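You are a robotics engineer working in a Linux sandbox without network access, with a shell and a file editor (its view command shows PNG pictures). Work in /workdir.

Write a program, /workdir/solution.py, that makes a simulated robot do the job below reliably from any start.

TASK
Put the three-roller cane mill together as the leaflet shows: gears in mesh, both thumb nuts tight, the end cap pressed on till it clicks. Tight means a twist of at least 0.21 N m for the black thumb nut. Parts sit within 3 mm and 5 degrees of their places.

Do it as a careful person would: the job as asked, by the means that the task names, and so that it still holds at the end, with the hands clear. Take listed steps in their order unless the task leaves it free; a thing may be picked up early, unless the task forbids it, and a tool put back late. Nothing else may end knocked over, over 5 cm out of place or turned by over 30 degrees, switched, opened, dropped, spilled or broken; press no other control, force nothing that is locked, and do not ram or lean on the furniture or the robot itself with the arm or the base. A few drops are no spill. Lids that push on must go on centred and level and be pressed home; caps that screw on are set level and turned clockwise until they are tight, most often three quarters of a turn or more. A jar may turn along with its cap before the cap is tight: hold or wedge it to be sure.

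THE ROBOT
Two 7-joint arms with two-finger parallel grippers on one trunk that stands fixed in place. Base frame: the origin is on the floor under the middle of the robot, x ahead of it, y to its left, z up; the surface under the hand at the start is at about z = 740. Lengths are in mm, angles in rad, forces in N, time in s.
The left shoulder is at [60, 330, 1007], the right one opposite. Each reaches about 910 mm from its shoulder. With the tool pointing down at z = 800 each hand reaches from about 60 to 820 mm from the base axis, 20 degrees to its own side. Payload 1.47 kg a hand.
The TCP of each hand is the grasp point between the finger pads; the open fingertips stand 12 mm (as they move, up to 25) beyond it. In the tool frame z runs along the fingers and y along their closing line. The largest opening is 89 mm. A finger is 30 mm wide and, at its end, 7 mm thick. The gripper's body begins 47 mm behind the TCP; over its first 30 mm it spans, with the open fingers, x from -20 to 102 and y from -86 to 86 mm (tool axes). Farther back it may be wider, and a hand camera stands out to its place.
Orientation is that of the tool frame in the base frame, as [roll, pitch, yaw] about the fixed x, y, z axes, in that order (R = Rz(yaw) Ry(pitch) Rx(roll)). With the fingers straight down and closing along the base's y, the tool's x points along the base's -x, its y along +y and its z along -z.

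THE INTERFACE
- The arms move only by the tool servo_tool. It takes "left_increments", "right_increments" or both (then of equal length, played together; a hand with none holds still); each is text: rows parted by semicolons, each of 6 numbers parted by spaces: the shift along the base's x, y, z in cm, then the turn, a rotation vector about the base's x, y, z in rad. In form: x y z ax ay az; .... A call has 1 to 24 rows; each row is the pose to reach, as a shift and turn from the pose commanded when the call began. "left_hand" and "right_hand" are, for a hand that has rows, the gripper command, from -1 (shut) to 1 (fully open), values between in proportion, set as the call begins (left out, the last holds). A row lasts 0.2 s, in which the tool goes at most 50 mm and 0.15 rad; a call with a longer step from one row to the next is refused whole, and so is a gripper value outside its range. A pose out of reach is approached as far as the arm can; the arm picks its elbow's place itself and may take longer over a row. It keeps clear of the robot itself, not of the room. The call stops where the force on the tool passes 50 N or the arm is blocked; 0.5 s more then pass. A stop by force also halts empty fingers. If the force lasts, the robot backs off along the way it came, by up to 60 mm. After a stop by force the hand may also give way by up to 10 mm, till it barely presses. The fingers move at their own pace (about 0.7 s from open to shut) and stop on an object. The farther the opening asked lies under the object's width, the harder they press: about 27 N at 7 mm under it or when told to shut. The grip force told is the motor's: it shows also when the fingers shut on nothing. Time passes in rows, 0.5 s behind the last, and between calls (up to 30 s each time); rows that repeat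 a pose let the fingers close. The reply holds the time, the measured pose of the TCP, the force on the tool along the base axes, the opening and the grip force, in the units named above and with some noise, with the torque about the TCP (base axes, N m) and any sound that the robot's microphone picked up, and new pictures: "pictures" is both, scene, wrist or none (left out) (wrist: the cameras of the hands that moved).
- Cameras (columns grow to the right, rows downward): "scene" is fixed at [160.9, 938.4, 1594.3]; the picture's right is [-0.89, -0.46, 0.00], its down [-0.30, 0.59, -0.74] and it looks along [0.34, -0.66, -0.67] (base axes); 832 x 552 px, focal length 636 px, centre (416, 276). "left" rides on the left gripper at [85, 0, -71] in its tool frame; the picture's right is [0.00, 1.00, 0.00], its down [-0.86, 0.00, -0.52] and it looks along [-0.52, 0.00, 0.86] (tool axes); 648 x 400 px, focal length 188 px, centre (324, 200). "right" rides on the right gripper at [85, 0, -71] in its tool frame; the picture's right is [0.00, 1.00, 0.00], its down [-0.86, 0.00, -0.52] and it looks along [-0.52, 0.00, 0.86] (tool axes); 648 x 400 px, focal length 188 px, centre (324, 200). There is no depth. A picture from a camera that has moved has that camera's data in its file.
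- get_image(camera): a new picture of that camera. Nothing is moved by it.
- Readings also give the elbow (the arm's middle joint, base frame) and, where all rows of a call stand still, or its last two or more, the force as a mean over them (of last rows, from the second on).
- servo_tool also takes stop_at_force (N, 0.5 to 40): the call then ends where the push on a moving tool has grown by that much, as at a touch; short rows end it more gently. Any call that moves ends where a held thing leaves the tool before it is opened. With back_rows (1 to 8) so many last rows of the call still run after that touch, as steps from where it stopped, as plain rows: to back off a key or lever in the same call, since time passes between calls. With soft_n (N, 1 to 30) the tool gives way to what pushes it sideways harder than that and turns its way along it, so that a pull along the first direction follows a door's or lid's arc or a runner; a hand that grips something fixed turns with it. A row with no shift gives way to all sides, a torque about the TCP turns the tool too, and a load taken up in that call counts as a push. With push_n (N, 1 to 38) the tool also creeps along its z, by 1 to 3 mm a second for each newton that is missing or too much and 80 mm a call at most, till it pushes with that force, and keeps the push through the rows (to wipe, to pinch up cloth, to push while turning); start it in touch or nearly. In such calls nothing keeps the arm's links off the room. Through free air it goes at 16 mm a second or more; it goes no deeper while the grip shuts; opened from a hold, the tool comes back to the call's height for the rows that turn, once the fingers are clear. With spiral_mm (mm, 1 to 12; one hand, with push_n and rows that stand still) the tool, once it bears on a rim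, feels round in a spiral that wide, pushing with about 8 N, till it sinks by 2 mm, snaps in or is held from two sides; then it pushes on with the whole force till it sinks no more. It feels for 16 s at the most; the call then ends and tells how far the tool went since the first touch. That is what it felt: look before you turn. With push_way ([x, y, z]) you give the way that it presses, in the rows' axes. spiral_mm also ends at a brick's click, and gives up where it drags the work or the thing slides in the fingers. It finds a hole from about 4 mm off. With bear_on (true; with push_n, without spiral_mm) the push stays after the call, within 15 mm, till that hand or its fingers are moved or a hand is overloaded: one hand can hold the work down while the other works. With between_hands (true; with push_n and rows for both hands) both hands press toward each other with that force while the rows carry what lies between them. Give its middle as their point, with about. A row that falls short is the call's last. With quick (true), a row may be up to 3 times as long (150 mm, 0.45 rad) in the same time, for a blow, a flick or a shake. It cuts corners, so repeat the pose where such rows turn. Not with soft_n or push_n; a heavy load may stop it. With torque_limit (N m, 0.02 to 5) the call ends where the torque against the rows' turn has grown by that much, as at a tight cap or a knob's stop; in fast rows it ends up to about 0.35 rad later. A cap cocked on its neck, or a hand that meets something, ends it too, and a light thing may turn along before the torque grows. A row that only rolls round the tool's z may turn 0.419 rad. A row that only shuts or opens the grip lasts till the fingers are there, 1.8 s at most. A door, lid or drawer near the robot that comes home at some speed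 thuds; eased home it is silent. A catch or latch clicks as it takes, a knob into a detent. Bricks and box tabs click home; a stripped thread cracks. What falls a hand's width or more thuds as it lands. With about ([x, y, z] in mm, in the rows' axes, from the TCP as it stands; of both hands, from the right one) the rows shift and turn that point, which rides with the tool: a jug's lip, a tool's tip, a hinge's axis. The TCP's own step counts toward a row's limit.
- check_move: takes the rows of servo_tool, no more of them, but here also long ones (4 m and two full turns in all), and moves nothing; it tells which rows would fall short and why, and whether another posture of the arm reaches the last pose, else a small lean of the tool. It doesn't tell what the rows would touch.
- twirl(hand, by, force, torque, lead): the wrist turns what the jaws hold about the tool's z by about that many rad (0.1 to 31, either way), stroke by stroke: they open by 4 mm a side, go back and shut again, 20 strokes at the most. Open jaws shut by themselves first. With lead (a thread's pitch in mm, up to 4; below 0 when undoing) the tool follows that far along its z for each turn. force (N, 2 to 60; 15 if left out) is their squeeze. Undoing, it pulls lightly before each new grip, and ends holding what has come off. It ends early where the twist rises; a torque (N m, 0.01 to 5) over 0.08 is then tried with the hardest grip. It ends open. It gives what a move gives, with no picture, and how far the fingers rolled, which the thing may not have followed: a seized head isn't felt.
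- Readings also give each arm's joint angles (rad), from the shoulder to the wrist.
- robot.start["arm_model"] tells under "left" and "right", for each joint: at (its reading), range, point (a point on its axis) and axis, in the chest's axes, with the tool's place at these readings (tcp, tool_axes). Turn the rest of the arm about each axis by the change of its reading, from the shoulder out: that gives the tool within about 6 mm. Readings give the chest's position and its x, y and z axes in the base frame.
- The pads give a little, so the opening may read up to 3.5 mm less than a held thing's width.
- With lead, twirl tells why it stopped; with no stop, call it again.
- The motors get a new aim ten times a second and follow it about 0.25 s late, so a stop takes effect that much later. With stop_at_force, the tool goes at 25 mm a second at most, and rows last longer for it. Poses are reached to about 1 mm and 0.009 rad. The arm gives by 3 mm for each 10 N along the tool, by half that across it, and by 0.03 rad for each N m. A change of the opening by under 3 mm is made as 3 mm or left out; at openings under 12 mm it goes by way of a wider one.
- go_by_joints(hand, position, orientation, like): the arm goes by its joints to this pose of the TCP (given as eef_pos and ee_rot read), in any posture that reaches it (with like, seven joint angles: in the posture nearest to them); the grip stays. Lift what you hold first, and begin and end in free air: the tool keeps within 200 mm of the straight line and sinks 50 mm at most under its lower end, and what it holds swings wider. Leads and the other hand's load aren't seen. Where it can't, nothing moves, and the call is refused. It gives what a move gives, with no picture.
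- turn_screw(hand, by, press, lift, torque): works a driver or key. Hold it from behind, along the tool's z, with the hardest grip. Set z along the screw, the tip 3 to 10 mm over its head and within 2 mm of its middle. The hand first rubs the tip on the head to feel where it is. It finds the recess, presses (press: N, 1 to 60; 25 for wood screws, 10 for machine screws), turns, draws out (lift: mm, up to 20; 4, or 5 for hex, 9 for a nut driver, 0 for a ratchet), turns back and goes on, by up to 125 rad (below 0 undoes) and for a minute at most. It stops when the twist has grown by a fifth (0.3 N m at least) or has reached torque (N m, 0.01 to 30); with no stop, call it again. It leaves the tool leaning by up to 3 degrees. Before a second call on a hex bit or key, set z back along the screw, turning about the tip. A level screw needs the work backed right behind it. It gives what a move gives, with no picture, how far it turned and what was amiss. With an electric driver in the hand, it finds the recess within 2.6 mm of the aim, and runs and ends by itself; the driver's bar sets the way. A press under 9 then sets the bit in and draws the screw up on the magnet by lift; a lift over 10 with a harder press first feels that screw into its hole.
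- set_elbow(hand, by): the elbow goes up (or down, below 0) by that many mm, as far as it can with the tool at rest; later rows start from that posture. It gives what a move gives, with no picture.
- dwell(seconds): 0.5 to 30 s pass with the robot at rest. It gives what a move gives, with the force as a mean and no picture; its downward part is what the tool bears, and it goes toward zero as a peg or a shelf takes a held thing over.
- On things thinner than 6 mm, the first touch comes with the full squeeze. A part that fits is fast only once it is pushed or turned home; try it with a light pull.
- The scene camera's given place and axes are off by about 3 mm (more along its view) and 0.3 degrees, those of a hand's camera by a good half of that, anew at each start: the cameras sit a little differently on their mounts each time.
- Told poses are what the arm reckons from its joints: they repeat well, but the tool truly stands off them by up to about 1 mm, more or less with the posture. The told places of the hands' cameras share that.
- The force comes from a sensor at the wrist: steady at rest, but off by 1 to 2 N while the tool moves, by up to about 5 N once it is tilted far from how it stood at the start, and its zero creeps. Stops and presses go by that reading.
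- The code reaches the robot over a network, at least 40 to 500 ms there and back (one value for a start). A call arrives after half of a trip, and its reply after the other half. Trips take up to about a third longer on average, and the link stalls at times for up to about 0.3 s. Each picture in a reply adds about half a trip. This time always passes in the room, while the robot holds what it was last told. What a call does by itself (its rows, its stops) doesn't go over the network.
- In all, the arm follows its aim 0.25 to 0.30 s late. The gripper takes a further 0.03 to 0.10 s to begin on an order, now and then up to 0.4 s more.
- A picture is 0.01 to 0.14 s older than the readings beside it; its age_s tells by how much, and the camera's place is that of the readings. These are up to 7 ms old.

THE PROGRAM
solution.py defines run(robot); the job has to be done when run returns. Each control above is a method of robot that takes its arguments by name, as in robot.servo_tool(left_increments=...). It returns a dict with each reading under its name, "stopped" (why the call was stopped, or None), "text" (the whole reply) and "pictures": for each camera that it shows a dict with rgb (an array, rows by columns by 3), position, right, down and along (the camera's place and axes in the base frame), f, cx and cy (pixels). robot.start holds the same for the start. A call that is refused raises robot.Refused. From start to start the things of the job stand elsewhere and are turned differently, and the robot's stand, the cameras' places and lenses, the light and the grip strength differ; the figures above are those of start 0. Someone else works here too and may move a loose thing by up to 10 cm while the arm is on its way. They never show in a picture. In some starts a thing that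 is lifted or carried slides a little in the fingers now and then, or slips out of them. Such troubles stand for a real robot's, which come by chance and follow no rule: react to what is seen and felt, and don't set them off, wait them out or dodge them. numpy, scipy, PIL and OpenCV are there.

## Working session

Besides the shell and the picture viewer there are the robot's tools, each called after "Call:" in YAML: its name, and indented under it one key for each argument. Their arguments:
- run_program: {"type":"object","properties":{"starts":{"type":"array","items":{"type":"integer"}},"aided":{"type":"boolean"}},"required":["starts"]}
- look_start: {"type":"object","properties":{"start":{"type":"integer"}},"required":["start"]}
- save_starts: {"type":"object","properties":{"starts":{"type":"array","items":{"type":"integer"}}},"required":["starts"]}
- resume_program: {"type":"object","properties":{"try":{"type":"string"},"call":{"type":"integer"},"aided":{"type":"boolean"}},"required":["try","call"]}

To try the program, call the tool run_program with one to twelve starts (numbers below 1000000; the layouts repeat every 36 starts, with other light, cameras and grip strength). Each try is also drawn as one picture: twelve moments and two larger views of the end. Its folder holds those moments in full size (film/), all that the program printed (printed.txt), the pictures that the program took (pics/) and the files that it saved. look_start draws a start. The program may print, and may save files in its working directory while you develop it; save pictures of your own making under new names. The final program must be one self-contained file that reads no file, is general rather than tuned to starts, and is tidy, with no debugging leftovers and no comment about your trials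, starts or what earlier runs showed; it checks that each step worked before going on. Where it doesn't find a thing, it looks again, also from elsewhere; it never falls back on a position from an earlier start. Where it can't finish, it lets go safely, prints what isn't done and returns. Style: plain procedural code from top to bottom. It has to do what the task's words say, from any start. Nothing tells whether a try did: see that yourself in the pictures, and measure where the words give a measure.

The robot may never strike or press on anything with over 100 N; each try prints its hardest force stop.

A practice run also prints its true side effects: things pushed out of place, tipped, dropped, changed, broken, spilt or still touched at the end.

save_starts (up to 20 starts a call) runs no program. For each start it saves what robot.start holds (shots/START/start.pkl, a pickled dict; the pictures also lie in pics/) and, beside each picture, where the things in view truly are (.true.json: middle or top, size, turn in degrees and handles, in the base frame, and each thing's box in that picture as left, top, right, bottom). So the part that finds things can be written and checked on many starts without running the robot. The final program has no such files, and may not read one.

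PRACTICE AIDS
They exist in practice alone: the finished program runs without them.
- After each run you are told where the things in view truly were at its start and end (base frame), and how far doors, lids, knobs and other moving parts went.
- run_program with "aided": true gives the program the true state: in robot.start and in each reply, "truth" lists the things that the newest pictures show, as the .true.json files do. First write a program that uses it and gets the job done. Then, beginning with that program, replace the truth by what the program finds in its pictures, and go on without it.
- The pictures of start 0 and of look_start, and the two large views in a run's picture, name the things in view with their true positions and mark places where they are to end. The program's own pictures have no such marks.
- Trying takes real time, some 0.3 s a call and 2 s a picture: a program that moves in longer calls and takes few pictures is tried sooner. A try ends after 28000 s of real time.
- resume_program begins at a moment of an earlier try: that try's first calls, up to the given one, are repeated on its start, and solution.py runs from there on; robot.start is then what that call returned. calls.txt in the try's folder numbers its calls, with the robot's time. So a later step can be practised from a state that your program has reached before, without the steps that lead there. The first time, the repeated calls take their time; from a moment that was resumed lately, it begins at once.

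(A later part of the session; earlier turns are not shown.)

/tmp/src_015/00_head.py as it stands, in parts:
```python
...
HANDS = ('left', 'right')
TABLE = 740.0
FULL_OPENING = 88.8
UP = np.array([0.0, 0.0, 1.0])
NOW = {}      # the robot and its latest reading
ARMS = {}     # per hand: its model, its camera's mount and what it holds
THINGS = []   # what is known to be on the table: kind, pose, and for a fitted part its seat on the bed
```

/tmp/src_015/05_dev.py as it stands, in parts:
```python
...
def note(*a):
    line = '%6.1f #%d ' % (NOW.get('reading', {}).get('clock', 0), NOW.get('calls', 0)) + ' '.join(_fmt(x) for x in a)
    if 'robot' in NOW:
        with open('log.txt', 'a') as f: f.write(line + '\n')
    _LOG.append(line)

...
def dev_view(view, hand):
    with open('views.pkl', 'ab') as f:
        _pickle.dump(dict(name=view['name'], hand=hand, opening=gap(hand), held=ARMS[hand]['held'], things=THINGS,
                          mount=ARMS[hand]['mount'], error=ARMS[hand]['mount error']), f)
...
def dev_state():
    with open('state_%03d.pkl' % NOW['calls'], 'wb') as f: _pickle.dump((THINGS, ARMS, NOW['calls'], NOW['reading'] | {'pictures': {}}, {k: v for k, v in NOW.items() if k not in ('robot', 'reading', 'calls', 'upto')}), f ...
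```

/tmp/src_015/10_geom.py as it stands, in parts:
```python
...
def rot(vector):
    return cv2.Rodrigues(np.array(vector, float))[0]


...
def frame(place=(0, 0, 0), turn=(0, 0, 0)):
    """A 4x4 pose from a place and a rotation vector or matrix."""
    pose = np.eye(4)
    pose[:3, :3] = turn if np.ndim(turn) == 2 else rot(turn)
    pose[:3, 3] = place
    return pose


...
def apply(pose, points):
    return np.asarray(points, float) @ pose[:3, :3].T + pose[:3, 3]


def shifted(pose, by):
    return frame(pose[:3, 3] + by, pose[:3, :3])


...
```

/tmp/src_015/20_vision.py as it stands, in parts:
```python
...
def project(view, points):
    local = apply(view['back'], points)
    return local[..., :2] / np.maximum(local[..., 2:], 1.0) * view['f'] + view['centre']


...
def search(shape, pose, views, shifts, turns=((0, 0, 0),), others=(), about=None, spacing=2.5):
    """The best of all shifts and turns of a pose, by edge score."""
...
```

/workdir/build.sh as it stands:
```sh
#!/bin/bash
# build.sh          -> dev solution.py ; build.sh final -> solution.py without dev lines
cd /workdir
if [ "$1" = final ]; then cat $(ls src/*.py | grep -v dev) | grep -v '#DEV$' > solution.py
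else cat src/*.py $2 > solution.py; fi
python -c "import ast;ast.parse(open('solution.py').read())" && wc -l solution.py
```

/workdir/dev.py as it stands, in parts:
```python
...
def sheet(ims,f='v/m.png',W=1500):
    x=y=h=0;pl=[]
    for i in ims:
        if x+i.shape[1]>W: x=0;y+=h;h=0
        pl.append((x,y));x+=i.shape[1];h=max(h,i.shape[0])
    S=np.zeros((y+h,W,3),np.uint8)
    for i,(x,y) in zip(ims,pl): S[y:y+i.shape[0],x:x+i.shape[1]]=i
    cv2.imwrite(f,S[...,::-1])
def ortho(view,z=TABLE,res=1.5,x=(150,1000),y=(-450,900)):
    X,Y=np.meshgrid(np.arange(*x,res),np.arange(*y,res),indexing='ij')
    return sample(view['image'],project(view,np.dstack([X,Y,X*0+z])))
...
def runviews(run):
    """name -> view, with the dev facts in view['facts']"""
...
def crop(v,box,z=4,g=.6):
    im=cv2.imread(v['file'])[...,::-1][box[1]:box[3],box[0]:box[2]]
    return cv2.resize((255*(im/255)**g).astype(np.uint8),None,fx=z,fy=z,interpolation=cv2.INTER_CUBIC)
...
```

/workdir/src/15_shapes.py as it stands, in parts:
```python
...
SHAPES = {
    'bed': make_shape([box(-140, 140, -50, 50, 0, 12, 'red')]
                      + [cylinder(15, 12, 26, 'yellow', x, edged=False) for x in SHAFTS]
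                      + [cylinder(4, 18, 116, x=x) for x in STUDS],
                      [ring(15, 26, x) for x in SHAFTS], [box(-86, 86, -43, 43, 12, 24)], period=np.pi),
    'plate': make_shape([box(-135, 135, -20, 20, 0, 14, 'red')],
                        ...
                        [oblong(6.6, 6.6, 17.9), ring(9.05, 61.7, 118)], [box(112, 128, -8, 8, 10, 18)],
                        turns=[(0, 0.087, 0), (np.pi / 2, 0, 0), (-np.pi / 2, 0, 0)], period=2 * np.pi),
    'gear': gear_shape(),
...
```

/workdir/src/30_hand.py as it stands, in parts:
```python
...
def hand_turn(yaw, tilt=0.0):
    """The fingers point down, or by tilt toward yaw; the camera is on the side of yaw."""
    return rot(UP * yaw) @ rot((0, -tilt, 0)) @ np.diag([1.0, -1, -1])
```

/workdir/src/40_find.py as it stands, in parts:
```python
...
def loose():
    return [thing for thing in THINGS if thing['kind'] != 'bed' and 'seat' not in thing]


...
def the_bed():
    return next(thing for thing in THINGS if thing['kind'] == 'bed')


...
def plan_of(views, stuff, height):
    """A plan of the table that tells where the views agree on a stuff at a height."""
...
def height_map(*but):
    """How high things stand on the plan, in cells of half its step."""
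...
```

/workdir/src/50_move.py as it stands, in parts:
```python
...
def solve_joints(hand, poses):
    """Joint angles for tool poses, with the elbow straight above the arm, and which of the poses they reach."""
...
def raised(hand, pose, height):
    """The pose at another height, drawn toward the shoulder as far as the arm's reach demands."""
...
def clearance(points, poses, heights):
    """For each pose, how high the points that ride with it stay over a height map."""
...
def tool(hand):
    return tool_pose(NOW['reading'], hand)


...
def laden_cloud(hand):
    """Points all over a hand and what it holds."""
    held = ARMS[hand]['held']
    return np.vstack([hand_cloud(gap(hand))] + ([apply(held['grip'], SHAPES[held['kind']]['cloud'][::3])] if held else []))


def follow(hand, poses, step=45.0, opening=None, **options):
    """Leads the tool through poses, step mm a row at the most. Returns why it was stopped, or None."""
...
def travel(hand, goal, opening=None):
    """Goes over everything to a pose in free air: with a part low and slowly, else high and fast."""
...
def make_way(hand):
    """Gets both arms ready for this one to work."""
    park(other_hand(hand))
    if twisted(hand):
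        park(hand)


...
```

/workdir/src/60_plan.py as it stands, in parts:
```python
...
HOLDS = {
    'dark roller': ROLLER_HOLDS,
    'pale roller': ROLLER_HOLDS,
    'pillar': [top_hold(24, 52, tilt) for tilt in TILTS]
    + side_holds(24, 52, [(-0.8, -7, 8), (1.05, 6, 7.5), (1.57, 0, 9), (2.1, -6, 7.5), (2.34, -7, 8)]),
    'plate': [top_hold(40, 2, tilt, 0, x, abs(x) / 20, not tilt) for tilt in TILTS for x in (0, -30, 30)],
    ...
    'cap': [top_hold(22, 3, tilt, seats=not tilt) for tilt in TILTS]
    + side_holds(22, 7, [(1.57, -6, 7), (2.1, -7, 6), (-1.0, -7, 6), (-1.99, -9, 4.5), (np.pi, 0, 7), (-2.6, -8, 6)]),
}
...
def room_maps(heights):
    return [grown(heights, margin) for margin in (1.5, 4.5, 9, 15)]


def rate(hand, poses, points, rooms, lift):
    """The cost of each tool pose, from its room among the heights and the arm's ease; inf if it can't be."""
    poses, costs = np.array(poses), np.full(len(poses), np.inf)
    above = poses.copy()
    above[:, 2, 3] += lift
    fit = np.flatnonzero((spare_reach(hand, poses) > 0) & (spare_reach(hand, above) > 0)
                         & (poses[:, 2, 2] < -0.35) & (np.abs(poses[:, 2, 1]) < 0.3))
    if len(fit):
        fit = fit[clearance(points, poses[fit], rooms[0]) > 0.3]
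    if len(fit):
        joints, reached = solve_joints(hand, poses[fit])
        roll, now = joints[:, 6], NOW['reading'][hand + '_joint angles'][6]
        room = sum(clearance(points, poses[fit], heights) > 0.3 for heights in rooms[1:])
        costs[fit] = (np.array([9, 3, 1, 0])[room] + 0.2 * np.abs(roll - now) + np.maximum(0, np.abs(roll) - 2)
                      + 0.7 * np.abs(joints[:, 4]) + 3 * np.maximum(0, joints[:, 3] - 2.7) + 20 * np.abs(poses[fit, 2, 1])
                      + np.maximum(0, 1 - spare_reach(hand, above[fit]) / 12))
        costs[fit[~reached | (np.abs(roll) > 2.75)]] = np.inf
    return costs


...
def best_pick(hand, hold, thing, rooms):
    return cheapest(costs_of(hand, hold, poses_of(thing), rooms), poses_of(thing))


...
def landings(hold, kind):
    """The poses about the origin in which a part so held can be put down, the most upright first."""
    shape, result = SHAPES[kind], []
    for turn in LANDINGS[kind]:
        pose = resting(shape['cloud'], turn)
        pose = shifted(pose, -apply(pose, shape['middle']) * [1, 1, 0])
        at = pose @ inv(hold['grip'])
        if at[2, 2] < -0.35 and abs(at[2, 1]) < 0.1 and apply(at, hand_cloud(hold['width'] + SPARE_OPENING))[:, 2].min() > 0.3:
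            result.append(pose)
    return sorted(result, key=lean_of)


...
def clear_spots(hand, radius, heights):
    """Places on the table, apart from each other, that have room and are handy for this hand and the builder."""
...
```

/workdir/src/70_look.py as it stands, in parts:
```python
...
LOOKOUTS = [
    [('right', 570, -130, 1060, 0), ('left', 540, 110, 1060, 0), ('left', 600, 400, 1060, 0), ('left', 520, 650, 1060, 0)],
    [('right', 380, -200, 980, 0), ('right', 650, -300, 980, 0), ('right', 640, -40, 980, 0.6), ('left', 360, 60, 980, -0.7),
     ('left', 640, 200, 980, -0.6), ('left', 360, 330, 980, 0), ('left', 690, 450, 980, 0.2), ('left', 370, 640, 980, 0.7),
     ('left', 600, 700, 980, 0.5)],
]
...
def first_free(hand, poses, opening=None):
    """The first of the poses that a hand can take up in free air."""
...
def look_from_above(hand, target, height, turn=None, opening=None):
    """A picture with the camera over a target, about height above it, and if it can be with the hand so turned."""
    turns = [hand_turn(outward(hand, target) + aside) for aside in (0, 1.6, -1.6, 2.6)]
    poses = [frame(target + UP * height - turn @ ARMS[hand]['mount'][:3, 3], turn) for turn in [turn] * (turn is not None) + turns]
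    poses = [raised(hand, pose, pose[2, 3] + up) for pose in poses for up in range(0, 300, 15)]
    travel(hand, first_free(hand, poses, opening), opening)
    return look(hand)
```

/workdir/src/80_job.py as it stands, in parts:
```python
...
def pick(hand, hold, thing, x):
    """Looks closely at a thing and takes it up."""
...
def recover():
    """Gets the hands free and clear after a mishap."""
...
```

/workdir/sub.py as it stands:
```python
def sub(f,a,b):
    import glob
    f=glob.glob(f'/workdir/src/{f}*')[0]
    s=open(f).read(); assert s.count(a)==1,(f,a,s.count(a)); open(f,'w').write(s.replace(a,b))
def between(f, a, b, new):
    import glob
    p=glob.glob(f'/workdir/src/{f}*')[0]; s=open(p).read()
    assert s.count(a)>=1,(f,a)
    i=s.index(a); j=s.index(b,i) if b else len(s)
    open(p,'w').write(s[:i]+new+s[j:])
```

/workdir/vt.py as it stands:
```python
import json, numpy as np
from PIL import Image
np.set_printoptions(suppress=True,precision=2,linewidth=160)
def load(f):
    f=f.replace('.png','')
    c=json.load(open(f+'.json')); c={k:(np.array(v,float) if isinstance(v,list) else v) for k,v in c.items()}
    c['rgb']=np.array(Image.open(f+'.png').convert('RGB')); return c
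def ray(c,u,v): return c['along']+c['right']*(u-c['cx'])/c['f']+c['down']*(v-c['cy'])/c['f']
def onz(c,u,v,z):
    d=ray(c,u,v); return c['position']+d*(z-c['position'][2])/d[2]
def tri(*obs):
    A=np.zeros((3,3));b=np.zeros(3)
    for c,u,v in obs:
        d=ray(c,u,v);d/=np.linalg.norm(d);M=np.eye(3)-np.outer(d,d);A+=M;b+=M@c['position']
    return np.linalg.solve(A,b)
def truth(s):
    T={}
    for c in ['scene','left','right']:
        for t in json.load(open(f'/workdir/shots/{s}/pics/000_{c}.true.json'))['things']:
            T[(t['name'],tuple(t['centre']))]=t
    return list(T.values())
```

```bash
cd /workdir; cat > /tmp/e.py <<'E'
from sub import *
sub('15',"(np.pi / 2, 0, 0), (-np.pi / 2, 0, 0)]","(1.57, 0.02, -0.02), (-1.57, 0.02, 0.02)]")
sub('60',"(np.pi, 0, 7), (-2.6, -8, 6)]","(np.pi, 0, 7), (-2.6, -9, 4.5)]")
sub('60',"rooms[0]) > 0.3]","rooms[0]) > -0.5]")
sub('60',"clearance(points, poses[fit], heights) > 0.3 for","clearance(points, poses[fit], heights) > -0.5 for")
sub('60',"[:, 2].min() > 0.3:","[:, 2].min() > 0:")
E
PYTHONPATH=. python /tmp/e.py; cat > /tmp/chaos.py <<'E'

def true_list(hand='left'):
    r = NOW['robot'].get_image(camera=hand); NOW['calls'] += 1
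    dev_view(dict(name='%03d_%s' % (NOW['calls'], hand)), hand)
    with open('truth_%03d.pkl' % NOW['calls'], 'wb') as f: _pickle.dump(r['truth'], f)
    return r['truth']
NAMES = {'bush': 'brass bush', 'pillar': 'aluminium pillar', 'crank': 'mill crank', 'nut': 'black thumb nut', 'cap': 'green end cap'}
def assemble():
    rng = np.random.default_rng(int(the_bed()['pose'][0, 3]))
    todo = [t for t in loose() if t['kind'] in NAMES]
    todo.sort(key=lambda t: -t['pose'][1, 3])
    done = []
    for thing in todo:
        kind = thing['kind']
        try:
            rooms = room_maps(height_map(thing))
            c, hand, hold = min(((best_pick(h, k, thing, rooms)[0] + k['cost'], h, k) for h in HANDS for k in HOLDS[kind][:4]), key=lambda p: p[0])
            if c > 20: continue
            make_way(hand)
            global choose_hold
            choose_hold = lambda *a, **k: (0, hand, hold)
            pick(hand, hold, thing, 0)
            heights = height_map(); rooms = room_maps(heights)
            tilt, up = rng.choice([1.1, 1.1, 0.9]), rng.choice([50, 90, 130])
            turn = (0, 0, 0)
            for spot in clear_spots(hand, 60, heights):
                poses = [frame(spot + UP * up, hand_turn(a, tilt) @ rot(UP * (1.2 if kind == 'crank' else 0))) for a in np.arange(0, 6.28, 0.26)]
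                if kind == 'crank': poses = [shifted(p, UP * 60) for p in poses]
                joints, ok = solve_joints(hand, poses)
                ok &= (np.abs(joints[:, 6]) < 2.6) & (np.abs(joints[:, 4]) < 1.3) & (clearance(laden_cloud(hand), poses, rooms[3]) > 10)
                if ok.any(): break
            goal = poses[np.argmin(np.where(ok, np.abs(joints[:, 4]), 9))]
            travel(hand, goal)
            ARMS[hand]['held'] = None
            follow(hand, [tool(hand)] * 8, opening=70)
            look_from_above(hand, spot, 200, None, 70)
            T = [t for t in true_list(hand) if t['name'] == NAMES[kind] and not any(norm(np.array(t['centre'][:2]) - apply(o['pose'], SHAPES[o['kind']]['middle'])[:2]) < 12 for o in THINGS if o['kind'] == kind)]
            note('DROP', kind, tilt, up, spot, [(t['centre'], t['tilt'], t['yaw']) for t in T])
            if T:
                c = np.array(T[0]['centre'], float)
                THINGS.append(dict(kind=kind, pose=shifted(np.eye(4), np.r_[c[:2], TABLE] - SHAPES[kind]['middle'] * [1, 1, 0]), fake=True))
                h = min(HANDS, key=lambda h: norm(ARMS[h]['shoulder'] - c))
                make_way(h)
                look_from_above(h, c, 150, None, 50)
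                follow(h, [raised(h, shifted(tool(h), (c - tool(h)[:3, 3]) * [1, 1, 0]), max(tool(h)[2, 3] - 20, 800 if kind not in ('crank', 'pillar') else 850))], 30)
                true_list(h)
        except (RuntimeError, NOW['robot'].Refused) as e:
            note('TROUBLE', e)
            try: recover()
            except RuntimeError as e: note('TROUBLE2', e)
    for hand, x, y, z, yaw in LOOKOUTS[0]:
        make_way(hand)
        poses = [raised(hand, frame((x, y, z), hand_turn(yaw, 0.25)), z + up) for up in range(0, 150, 20)]
        travel(hand, first_free(hand, poses, FULL_OPENING), FULL_OPENING)
        true_list(hand)
    THINGS[:] = [t for t in THINGS if 'fake' not in t]
    dev_state()
    follow('left', [tool('left')] * 2)
E
./build.sh dev /tmp/chaos.py
```

```text
1702 solution.py
```

Call:
run_program:
  starts: [0,3,5,12]
  aided: true

```text
start 0: the program ran to its end; ended at 401 s after 168 calls; force stops 0; side effects: none; picture: runs/016_start0/film.png
truly, at the start (base frame, mm): red mill bed middle [607.0, 176.0, 798.0], turned -87.0 degrees; pale short roller middle [438.0, 569.0, 799.0], turned -66.0 degrees; brass bush middle [535.0, 401.0, 751.0], turned 171.0 degrees; yellow gear middle [462.0, -23.0, 746.0], turned 160.0 degrees; dark long roller middle [519.0, 474.0, 810.0], turned 20.0 degrees; brass bush middle [591.0, 579.0, 751.0], turned -174.0 degrees; yellow gear middle [721.0, -83.0, 746.0], turned 147.0 degrees; pale short roller middle [761.0, 265.0, 799.0], turned 178.0 degrees; brass bush middle [732.0, 488.0, 751.0], turned 123.0 degrees; yellow gear middle [726.0, -235.0, 746.0], turned -122.0 degrees; aluminium pillar middle [518.0, 196.0, 777.0], turned -143.0 degrees; aluminium pillar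 middle [671.0, 663.0, 777.0], turned -87.0 degrees; red bridge plate middle [399.0, 360.0, 747.0], turned 106.0 degrees; mill crank middle [422.0, 105.0, 767.0], turned 85.0 degrees; black thumb nut middle [484.0, 140.0, 747.0], turned -32.0 degrees; black thumb nut middle [573.0, -127.0, 747.0], turned 101.0 degrees
truly, at the end (base frame, mm): red mill bed middle [607.0, 176.0, 798.0], turned -87.0 degrees; pale short roller middle [438.0, 569.0, 799.0], turned -66.0 degrees; brass bush middle [482.0, 415.0, 754.0], turned -80.0 degrees; yellow gear middle [462.0, -23.0, 746.0], turned 160.0 degrees; dark long roller middle [519.0, 474.0, 810.0], turned 20.0 degrees; brass bush middle [615.0, 547.0, 751.0], turned -137.0 degrees; yellow gear middle [721.0, -83.0, 746.0], turned 147.0 degrees; pale short roller middle [761.0, 265.0, 799.0], turned 178.0 degrees; brass bush middle [568.0, 523.0, 754.0], turned 117.0 degrees; yellow gear middle [726.0, -235.0, 746.0], turned -122.0 degrees; aluminium pillar middle [488.0, 62.0, 752.0], turned -112.0 degrees; aluminium pillar middle [506.0, 351.0, 752.0], turned 83.0 degrees; red bridge plate middle [399.0, 360.0, 747.0], turned 106.0 degrees; mill crank middle [422.0, 105.0, 767.0], turned 85.0 degrees; black thumb nut middle [526.0, 131.0, 747.0], turned 38.0 degrees; black thumb nut middle [573.0, -8.0, 747.0], turned 64.0 degrees

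start 3: the program ran to its end; ended at 364 s after 186 calls; force stops 0; side effects: none; picture: runs/016_start3/film.png
truly, at the start (base frame, mm): red mill bed middle [532.0, 103.0, 798.0], turned -89.0 degrees; pale short roller middle [521.0, 308.0, 799.0], turned 11.0 degrees; brass bush middle [378.0, 458.0, 751.0], turned 116.0 degrees; yellow gear middle [662.0, 69.0, 746.0], turned -54.0 degrees; dark long roller middle [478.0, 380.0, 810.0], turned -175.0 degrees; brass bush middle [524.0, 486.0, 751.0], turned -116.0 degrees; yellow gear middle [555.0, -115.0, 746.0], turned 41.0 degrees; pale short roller middle [748.0, 526.0, 799.0], turned -80.0 degrees; brass bush middle [684.0, 331.0, 751.0], turned 84.0 degrees; yellow gear middle [685.0, -333.0, 746.0], turned -110.0 degrees; aluminium pillar middle [682.0, 275.0, 777.0], turned 108.0 degrees; aluminium pillar middle [651.0, 216.0, 777.0], turned 158.0 degrees; red bridge plate middle [413.0, 115.0, 747.0], turned -88.0 degrees; mill crank middle [417.0, -73.0, 767.0], turned 175.0 degrees; black thumb nut middle [326.0, 109.0, 747.0], turned -175.0 degrees; black thumb nut middle [537.0, -192.0, 747.0], turned 49.0 degrees
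truly, at the end (base frame, mm): red mill bed middle [532.0, 103.0, 798.0], turned -89.0 degrees; pale short roller middle [521.0, 308.0, 799.0], turned 11.0 degrees; brass bush middle [422.0, 297.0, 751.0], turned 42.0 degrees; yellow gear middle [662.0, 69.0, 746.0], turned -54.0 degrees; dark long roller middle [478.0, 380.0, 810.0], turned -175.0 degrees; brass bush middle [550.0, 436.0, 751.0], turned 103.0 degrees; yellow gear middle [555.0, -115.0, 746.0], turned 41.0 degrees; pale short roller middle [748.0, 526.0, 799.0], turned -80.0 degrees; brass bush middle [628.0, 170.0, 751.0], turned -82.0 degrees; yellow gear middle [685.0, -333.0, 746.0], turned -110.0 degrees; aluminium pillar middle [691.0, 264.0, 752.0], turned 83.0 degrees; aluminium pillar middle [596.0, 236.0, 752.0], turned -155.0 degrees; red bridge plate middle [413.0, 115.0, 747.0], turned -88.0 degrees; mill crank middle [366.0, -203.0, 754.0], turned 85.0 degrees; black thumb nut middle [472.0, -155.0, 747.0], turned 162.0 degrees; black thumb nut middle [468.0, -63.0, 747.0], turned 26.0 degrees

start 5: the program ran to its end; ended at 422 s after 192 calls; force stops 0; side effects: none; picture: runs/016_start5/film.png
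truly, at the start (base frame, mm): red mill bed middle [577.0, 124.0, 798.0], turned -80.0 degrees; pale short roller middle [569.0, 475.0, 799.0], turned 171.0 degrees; brass bush middle [731.0, 94.0, 751.0], turned 91.0 degrees; yellow gear middle [705.0, -88.0, 746.0], turned 2.0 degrees; dark long roller middle [857.0, 433.0, 810.0], turned -178.0 degrees; brass bush middle [469.0, 299.0, 751.0], turned 96.0 degrees; yellow gear middle [809.0, -203.0, 746.0], turned 72.0 degrees; pale short roller middle [420.0, 498.0, 799.0], turned 43.0 degrees; brass bush middle [783.0, 601.0, 751.0], turned 38.0 degrees; yellow gear middle [654.0, -266.0, 746.0], turned 79.0 degrees; aluminium pillar middle [746.0, 363.0, 777.0], turned -61.0 degrees; aluminium pillar middle [720.0, 245.0, 777.0], turned 32.0 degrees; red bridge plate middle [442.0, 131.0, 747.0], turned 86.0 degrees; mill crank middle [503.0, -159.0, 771.0], turned -56.0 degrees; black thumb nut middle [605.0, -124.0, 747.0], turned -43.0 degrees; black thumb nut middle [725.0, 162.0, 747.0], turned -104.0 degrees
truly, at the end (base frame, mm): red mill bed middle [577.0, 124.0, 798.0], turned -80.0 degrees; pale short roller middle [569.0, 475.0, 799.0], turned 171.0 degrees; brass bush middle [512.0, -41.0, 754.0], turned 76.0 degrees; yellow gear middle [705.0, -88.0, 746.0], turned 2.0 degrees; dark long roller middle [857.0, 433.0, 810.0], turned -178.0 degrees; brass bush middle [536.0, 349.0, 751.0], turned 42.0 degrees; yellow gear middle [809.0, -203.0, 746.0], turned 72.0 degrees; pale short roller middle [420.0, 498.0, 799.0], turned 43.0 degrees; brass bush middle [495.0, 403.0, 754.0], turned -20.0 degrees; yellow gear middle [654.0, -266.0, 746.0], turned 79.0 degrees; aluminium pillar middle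 [624.0, -43.0, 752.0], turned 88.0 degrees; aluminium pillar middle [753.0, 312.0, 752.0], turned 89.0 degrees; red bridge plate middle [442.0, 131.0, 747.0], turned 86.0 degrees; mill crank middle [542.0, 70.0, 771.0], turned -167.0 degrees; black thumb nut middle [484.0, 16.0, 747.0], turned 107.0 degrees; black thumb nut middle [647.0, 308.0, 747.0], turned 51.0 degrees

start 12: the program ran to its end; ended at 385 s after 163 calls; force stops 1, the hardest at 50 N; side effects: none; picture: runs/016_start12/film.png
truly, at the start (base frame, mm): red mill bed middle [618.0, 141.0, 798.0], turned -89.0 degrees; pale short roller middle [691.0, 630.0, 799.0], turned 44.0 degrees; brass bush middle [641.0, 332.0, 751.0], turned 8.0 degrees; yellow gear middle [749.0, 234.0, 746.0], turned 31.0 degrees; dark long roller middle [849.0, 501.0, 810.0], turned 147.0 degrees; brass bush middle [477.0, 379.0, 751.0], turned 165.0 degrees; yellow gear middle [510.0, -85.0, 746.0], turned 118.0 degrees; pale short roller middle [803.0, 408.0, 799.0], turned 140.0 degrees; brass bush middle [475.0, 317.0, 751.0], turned -31.0 degrees; yellow gear middle [646.0, -116.0, 746.0], turned 14.0 degrees; aluminium pillar middle [559.0, 497.0, 777.0], turned -1.0 degrees; aluminium pillar middle [474.0, 508.0, 777.0], turned 32.0 degrees; red bridge plate middle [489.0, 142.0, 747.0], turned -76.0 degrees; mill crank middle [743.0, -7.0, 767.0], turned 73.0 degrees; black thumb nut middle [812.0, 83.0, 747.0], turned -175.0 degrees; black thumb nut middle [674.0, -46.0, 747.0], turned -176.0 degrees
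truly, at the end (base frame, mm): red mill bed middle [618.0, 141.0, 798.0], turned -89.0 degrees; pale short roller middle [691.0, 630.0, 799.0], turned 44.0 degrees; brass bush middle [612.0, 323.0, 754.0], turned -160.0 degrees; yellow gear middle [749.0, 234.0, 746.0], turned 31.0 degrees; dark long roller middle [849.0, 501.0, 810.0], turned 147.0 degrees; brass bush middle [526.0, 333.0, 751.0], turned 75.0 degrees; yellow gear middle [510.0, -85.0, 746.0], turned 118.0 degrees; pale short roller middle [803.0, 408.0, 799.0], turned 140.0 degrees; brass bush middle [621.0, 448.0, 754.0], turned 71.0 degrees; yellow gear middle [646.0, -116.0, 746.0], turned 14.0 degrees; aluminium pillar middle [580.0, 485.0, 752.0], turned -72.0 degrees; aluminium pillar middle [575.0, 402.0, 777.0], turned 63.0 degrees; red bridge plate middle [489.0, 142.0, 747.0], turned -76.0 degrees; mill crank middle [743.0, -7.0, 767.0], turned 73.0 degrees; black thumb nut middle [532.0, 280.0, 747.0], turned 65.0 degrees; black thumb nut middle [615.0, -16.0, 756.0], turned -108.0 degrees
```

```bash
cd /workdir; for s in 0 3 5 12; do echo == $s; ./lg 016_start$s 'DROP|TROUBLE|UNWOUND' 170; done; grep -B4 -A2 "passed\|50 N\|blocked" runs/016_start12/log.txt | sed 's/, /,/g'| cut -c1-260 | head -20
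```

```text
== 0
  90.0 #27 DROP pillar 1.10 90 [493.0,336.0,740.0] [([506.0,351.0,752.0],90,83.0)]
  97.5 #29 UNWOUND left <459.6 519.6 1066.9|179.9 -0.1 25.3> [-0.5,-0.1,0.0,1.9,0.0,1.4,-0.0] None
 140.7 #48 DROP bush 1.10 130 [565.0,552.0,740.0] [([615.0,547.0,751.0],180,-137.0)]
 182.1 #67 DROP bush 1.10 50 [544.0,546.0,740.0] [([568.0,523.0,754.0],70,117.0)]
 222.8 #86 DROP bush 0.90 90 [466.0,414.0,740.0] [([482.0,415.0,754.0],70,-80.0)]
 233.1 #88 UNWOUND left <459.9 520.0 1067.1|179.9 0.0 25.4> [-0.5,-0.1,0.1,1.9,0.0,1.4,-0.0] None
 265.8 #105 DROP pillar 0.90 130 [499.0,63.0,740.0] [([488.0,62.0,752.0],90,-112.0)]
 299.5 #122 DROP nut 0.90 130 [499.0,135.0,740.0] [([526.0,131.0,747.0],0,38.0)]
 340.2 #140 DROP cap 1.10 50 [547.0,-21.0,740.0] []
 366.4 #153 DROP nut 0.90 130 [547.0,-21.0,740.0] [([573.0,-8.0,747.0],0,64.0)]
 384.8 #161 UNWOUND right <459.8 -520.0 1067.0|180.0 0.2 -25.4> [-0.4,-0.1,-0.0,1.9,-0.0,1.4,0.0] None
== 3
  29.6 #8 UNWOUND right <460.8 -519.5 1067.0|180.0 -0.1 -25.5> [-0.4,-0.1,-0.0,1.9,-0.0,1.4,0.0] None
  84.8 #29 DROP bush 1.10 130 [535.0,423.0,740.0] [([550.0,436.0,751.0],180,103.0)]
 114.0 #47 DROP bush 1.10 130 [457.0,285.0,740.0] [([422.0,297.0,751.0],180,42.0)]
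 150.9 #66 DROP bush 1.10 90 [634.0,153.0,740.0] [([628.0,170.0,751.0],180,-82.0)]
 176.8 #83 DROP pillar 1.10 130 [676.0,264.0,740.0] [([691.0,264.0,752.0],90,83.0)]
 211.8 #102 DROP pillar 0.90 90 [631.0,237.0,740.0] [([596.0,236.0,752.0],90,-155.0)]
 240.7 #120 DROP nut 1.10 90 [457.0,-135.0,740.0] [([472.0,-155.0,747.0],0,162.0)]
 286.2 #141 DROP crank 1.10 130 [436.0,-84.0,740.0] [([366.0,-203.0,754.0],87,85.0)]
 315.1 #159 DROP cap 1.10 130 [436.0,-84.0,740.0] []
 337.5 #172 DROP nut 1.10 90 [436.0,-84.0,740.0] [([468.0,-63.0,747.0],0,26.0)]
== 5
  86.0 #27 DROP bush 1.10 90 [484.0,405.0,740.0] [([495.0,403.0,754.0],70,-20.0)]
 120.3 #45 DROP pillar 0.90 50 [589.0,-60.0,740.0] [([624.0,-43.0,752.0],90,88.0)]
 163.4 #66 DROP bush 0.90 90 [559.0,339.0,740.0] [([536.0,349.0,751.0],180,42.0)]
 192.0 #83 DROP pillar 1.10 50 [718.0,312.0,740.0] [([753.0,312.0,752.0],90,89.0)]
 229.6 #102 DROP nut 1.10 90 [658.0,285.0,740.0] [([647.0,308.0,747.0],0,51.0)]
 259.2 #120 DROP bush 0.90 90 [499.0,-33.0,740.0] [([512.0,-41.0,754.0],70,76.0)]
 295.7 #139 DROP cap 0.90 130 [499.0,18.0,740.0] []
 331.3 #155 DROP crank 1.10 90 [499.0,18.0,740.0] [([542.0,70.0,771.0],91,-167.0)]
 375.6 #174 DROP nut 0.90 130 [499.0,15.0,740.0] [([484.0,16.0,747.0],180,107.0)]
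 383.9 #176 UNWOUND right <460.1 -519.9 1067.4|-179.9 -0.1 -25.5> [-0.4,-0.1,-0.0,1.9,0.0,1.4,0.0] None
== 12
  79.6 #23 TROUBLE the left arm was stopped on its way
 124.3 #45 DROP pillar 1.10 90 [592.0,495.0,740.0] [([580.0,485.0,752.0],90,-72.0)]
 159.1 #62 DROP bush 0.90 130 [550.0,333.0,740.0] [([526.0,333.0,751.0],180,75.0)]
 202.4 #81 DROP bush 0.90 90 [619.0,339.0,740.0] [([612.0,323.0,754.0],70,-160.0)]
 244.0 #100 DROP bush 0.90 90 [628.0,438.0,740.0] [([621.0,448.0,754.0],70,71.0)]
 283.1 #118 DROP nut 1.10 50 [523.0,273.0,740.0] [([532.0,280.0,747.0],0,65.0)]
 324.0 #136 DROP nut 1.10 90 [562.0,-42.0,740.0] [([615.0,-16.0,756.0],90,-108.0)]
 357.3 #153 DROP cap 0.90 50 [562.0,-42.0,740.0] []
  68.6 #19   follow left 2 <474.2 505.8 816.4|-179.8 0.0 -30.2> err [-0.18,-0.33,-0.02] F [-0.1,0.1,0.6] op 23.90 23.70 q [0.3,0.2,-0.7,2.3,0.2,0.7,-1.1]  
  68.6 #20 held fresh pillar change [0.9,0.3,-0.03] [-0.47,0.08,-0.0] share 0.59 edges 0.50
  70.8 #21   follow left 3 <473.8 505.8 828.4|-179.8 0.1 -30.1> err [-0.4,0.0,0.0] F [-0.1,0.1,-0.6] op 23.90 23.80 q [0.3,0.2,-0.7,2.3,0.2,0.7,-1.1]  
  70.8 #21 travel left heights [91,92,91,89,108,138,147,132]
  79.6 #23   follow left 32 <711.2 301.8 825.7|175.1 -60.9 3.5> err [5.2,7.8,35.7] F [-0.2,-1.2,-0.7] op 23.90 24.20 q [-0.1,0.7,0.2,2.1,0.1,-0.8,-0.2] stopped in row 8 (left hand): the force on the tool passed its limit at 50 N (the readings are from after th
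  79.6 #23 TROUBLE the left arm was stopped on its way
  81.9 #24   follow left 7 <711.1 301.9 856.5|176.4 -61.5 3.0> err [-0.1,0.1,0.8] F [0.2,0.3,-0.2] op 23.90 24.50 q [-0.1,0.7,0.2,2.2,0.1,-0.8,-0.2]  stops so far: 1,the hardest at 50 N
  81.9 #24 SPOT pillar <574.0 402.0 739.5|0.0 0.0 0.0> <574.9 402.1 815.6|179.7 0.1 -0.2>
  81.9 #24 travel left heights [129,112,112,112,92,96]
  87.1 #25   follow left 20 <574.2 402.1 835.4|-179.9 -0.2 -0.1> err [0.2,0.1,-0.16] F [-0.1,0.0,-0.4] op 23.90 24.10 q [0.2,0.3,-0.3,2.0,0.2,0.8,-0.3]  stops so far: 1,the hardest at 50 N
  87.1 #26 held  pillar change [0.18,-0.01,-0.65] [0.36,-3.12,-0.01] share 0.76 edges 0.66
  89.4 #27   follow left 3 <574.2 401.9 822.0|-179.8 -2.8 0.0> err [-0.11,-0.15,-0.21] F [-0.1,-0.1,-0.7] op 23.90 24.20 q [0.2,0.3,-0.3,2.1,0.2,0.7,-0.3]  stops so far: 1,the hardest at 50 N
  91.9 #28   follow left 9 <575.0 401.9 816.7|179.7 -3.0 0.0> err [0.69,-0.15,3.49] F [0.0,0.0,0.4] op 23.90 23.70 q [0.2,0.4,-0.3,2.1,0.2,0.7,-0.3] stopped in row 8 (left hand): the force on the tool changed by as much as was asked; the commanded pose now lie
  93.5 #29   follow left 2 <575.0 401.9 816.7|179.7 -3.0 0.0> err [0.0,0.0,0.0] F [0.2,-0.1,0.4] op 38.10 0.20 q [0.2,0.4,-0.3,2.1,0.2,0.7,-0.3]  stops so far: 1,the hardest at 50 N
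  95.1 #30   follow left 3 <574.6 401.4 867.1|179.7 -3.0 0.0> err [-0.4,-0.5,0.4] F [0.2,0.2,0.1] op 38.10 0.10 q [0.2,0.3,-0.4,2.0,0.1,0.8,-0.2]  stops so far: 1,the hardest at 50 N
  95.1 #30 travel left heights [127,127]
  97.7 #31   follow left 8 <490.8 389.3 865.1|-179.8 -0.1 7.3> err [0.25,0.34,-0.68] F [0.0,0.2,0.2] op 38.10 0.00 q [0.2,0.0,-0.4,2.3,0.0,0.8,-0.0]  stops so far: 1,the hardest at 50 N
  97.7 #32 view 1 pillar <575.3 399.7 740.0|-0.0 0.0 -0.0> [0.72,-1.64,0.01] like 0.45 0.43
  97.7 #32 travel left heights [125,138]
 101.3 #33   follow left 8 <477.6 472.1 883.2|-179.9 -0.2 15.1> err [-0.05,-0.25,0.47] F [-0.2,-0.1,0.4] op 38.10 0.00 q [0.1,0.0,-0.5,2.3,0.0,0.8,-0.1]  stops so far: 1,the hardest at 50 N
```

```bash
cd /workdir; cat > chaos_data.py <<'E'
from dev import *
import re
def drops(run):
    V=runviews(run); out=[]
    for l in open(f'runs/{run}/log.txt'):
        m=re.search(r'#(\d+) DROP (\w+) \S+ \S+ (\[.*?\]) (\[.*\])',l)
        if m:
            n=int(m.group(1)); T=eval(m.group(4)); ks=[k for k in sorted(V) if k>n][:2]
            out.append(dict(kind=m.group(2),spot=np.array(eval(m.group(3))),truth=T[0] if T else None,first=V[n],views=[V[k] for k in ks] if T else [],run=run))
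    return V,out
E
python - <<'E'
from chaos_data import *
ims=[]
for s in (0,3,5,12):
    V,D=drops(f'016_start{s}')
    for d in D:
        if d['kind']=='bush' and s!=0: continue
        c=np.array(d['truth'][0]) if d['truth'] else d['spot']
        for v in d['views'] or [d['first']]:
            p=project(v,c).astype(int); r={'pillar':50,'crank':90,'cap':60}.get(d['kind'],36)
            p=np.clip(p,r,v['size']-r)
            im=crop(v,(p[0]-r,p[1]-r,p[0]+r,p[1]+r),150/(2*r),.7); cv2.putText(im,'%d %s'%(s,d['truth'][1] if d['truth'] else ''),(2,12),0,.45,(255,255,255)); ims.append(im)
sheet(ims)
E
```

```text
(no output)
```

View /workdir/v/m.png

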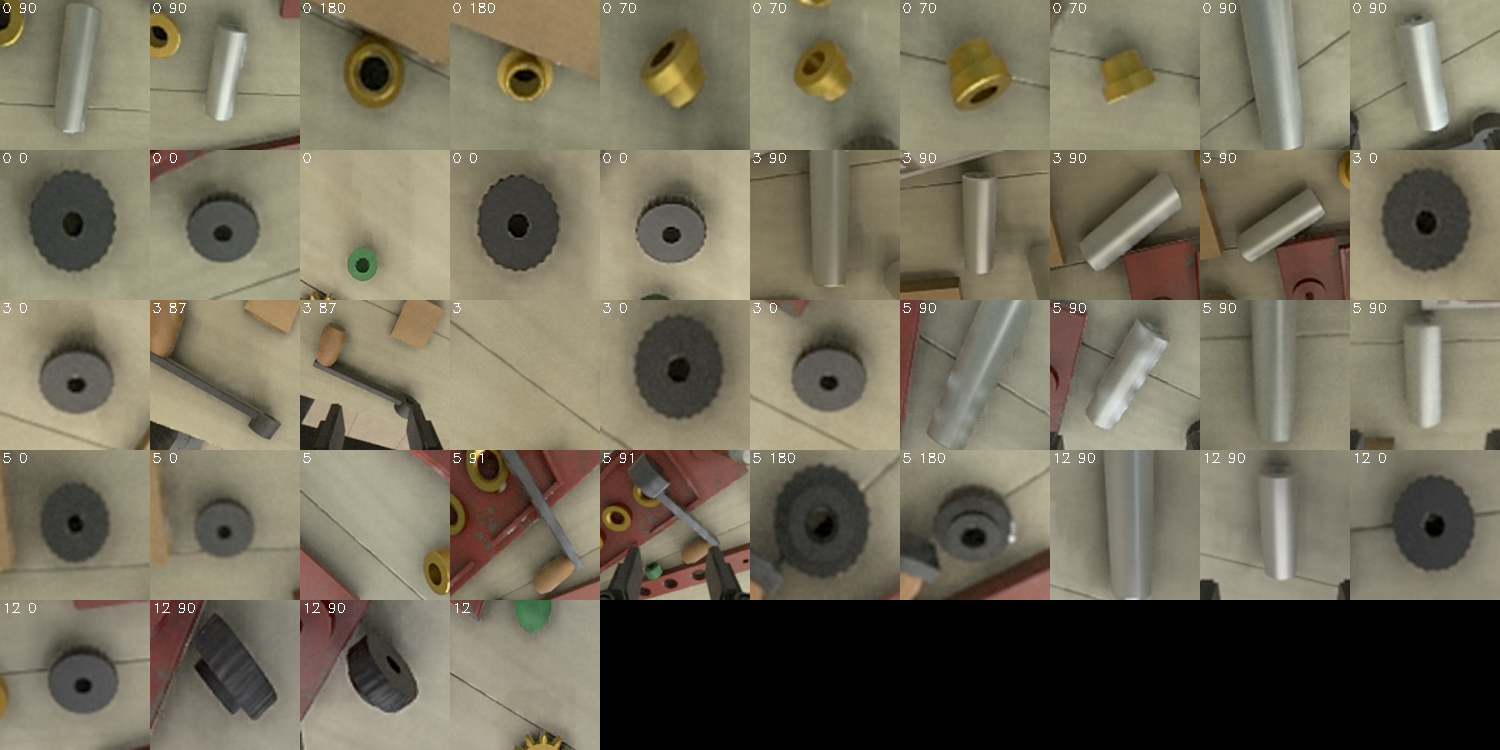

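```bash
cd /workdir; python - <<'E'
from chaos_data import *
ims=[]
for s in (0,3,5,12):
    V,D=drops(f'016_start{s}')
    st=pickle.load(open(sorted(glob.glob(f'runs/016_start{s}/state_*'))[-1],'rb'))
    THINGS[:]=st[0]; S=[V[k] for k in sorted(V)[-4:]]
    P=np.mean([plan_of(S,'steel',h) for h in (16,20)],0); T=plan_of(S,'table',16)
    im=np.dstack([np.clip(P*400,0,255),np.clip(255*(1-T),0,255),(height_map()[::2,::2]>0)*200]).astype(np.uint8)[20:220,60:400]
    im=cv2.resize(im,None,fx=1.45,fy=1.45)
    ims.append(im)
    o=np.mean([ortho(v,TABLE+16,3/1.45,(265,865),(-270,750)) for v in S[1:2]],0); ims.append(o.astype(np.uint8))
    o=np.mean([ortho(v,TABLE+16,3/1.45,(265,865),(-270,750)) for v in S[2:3]],0); ims.append(o.astype(np.uint8))
sheet(ims)
E
```

```text
(no output)
```

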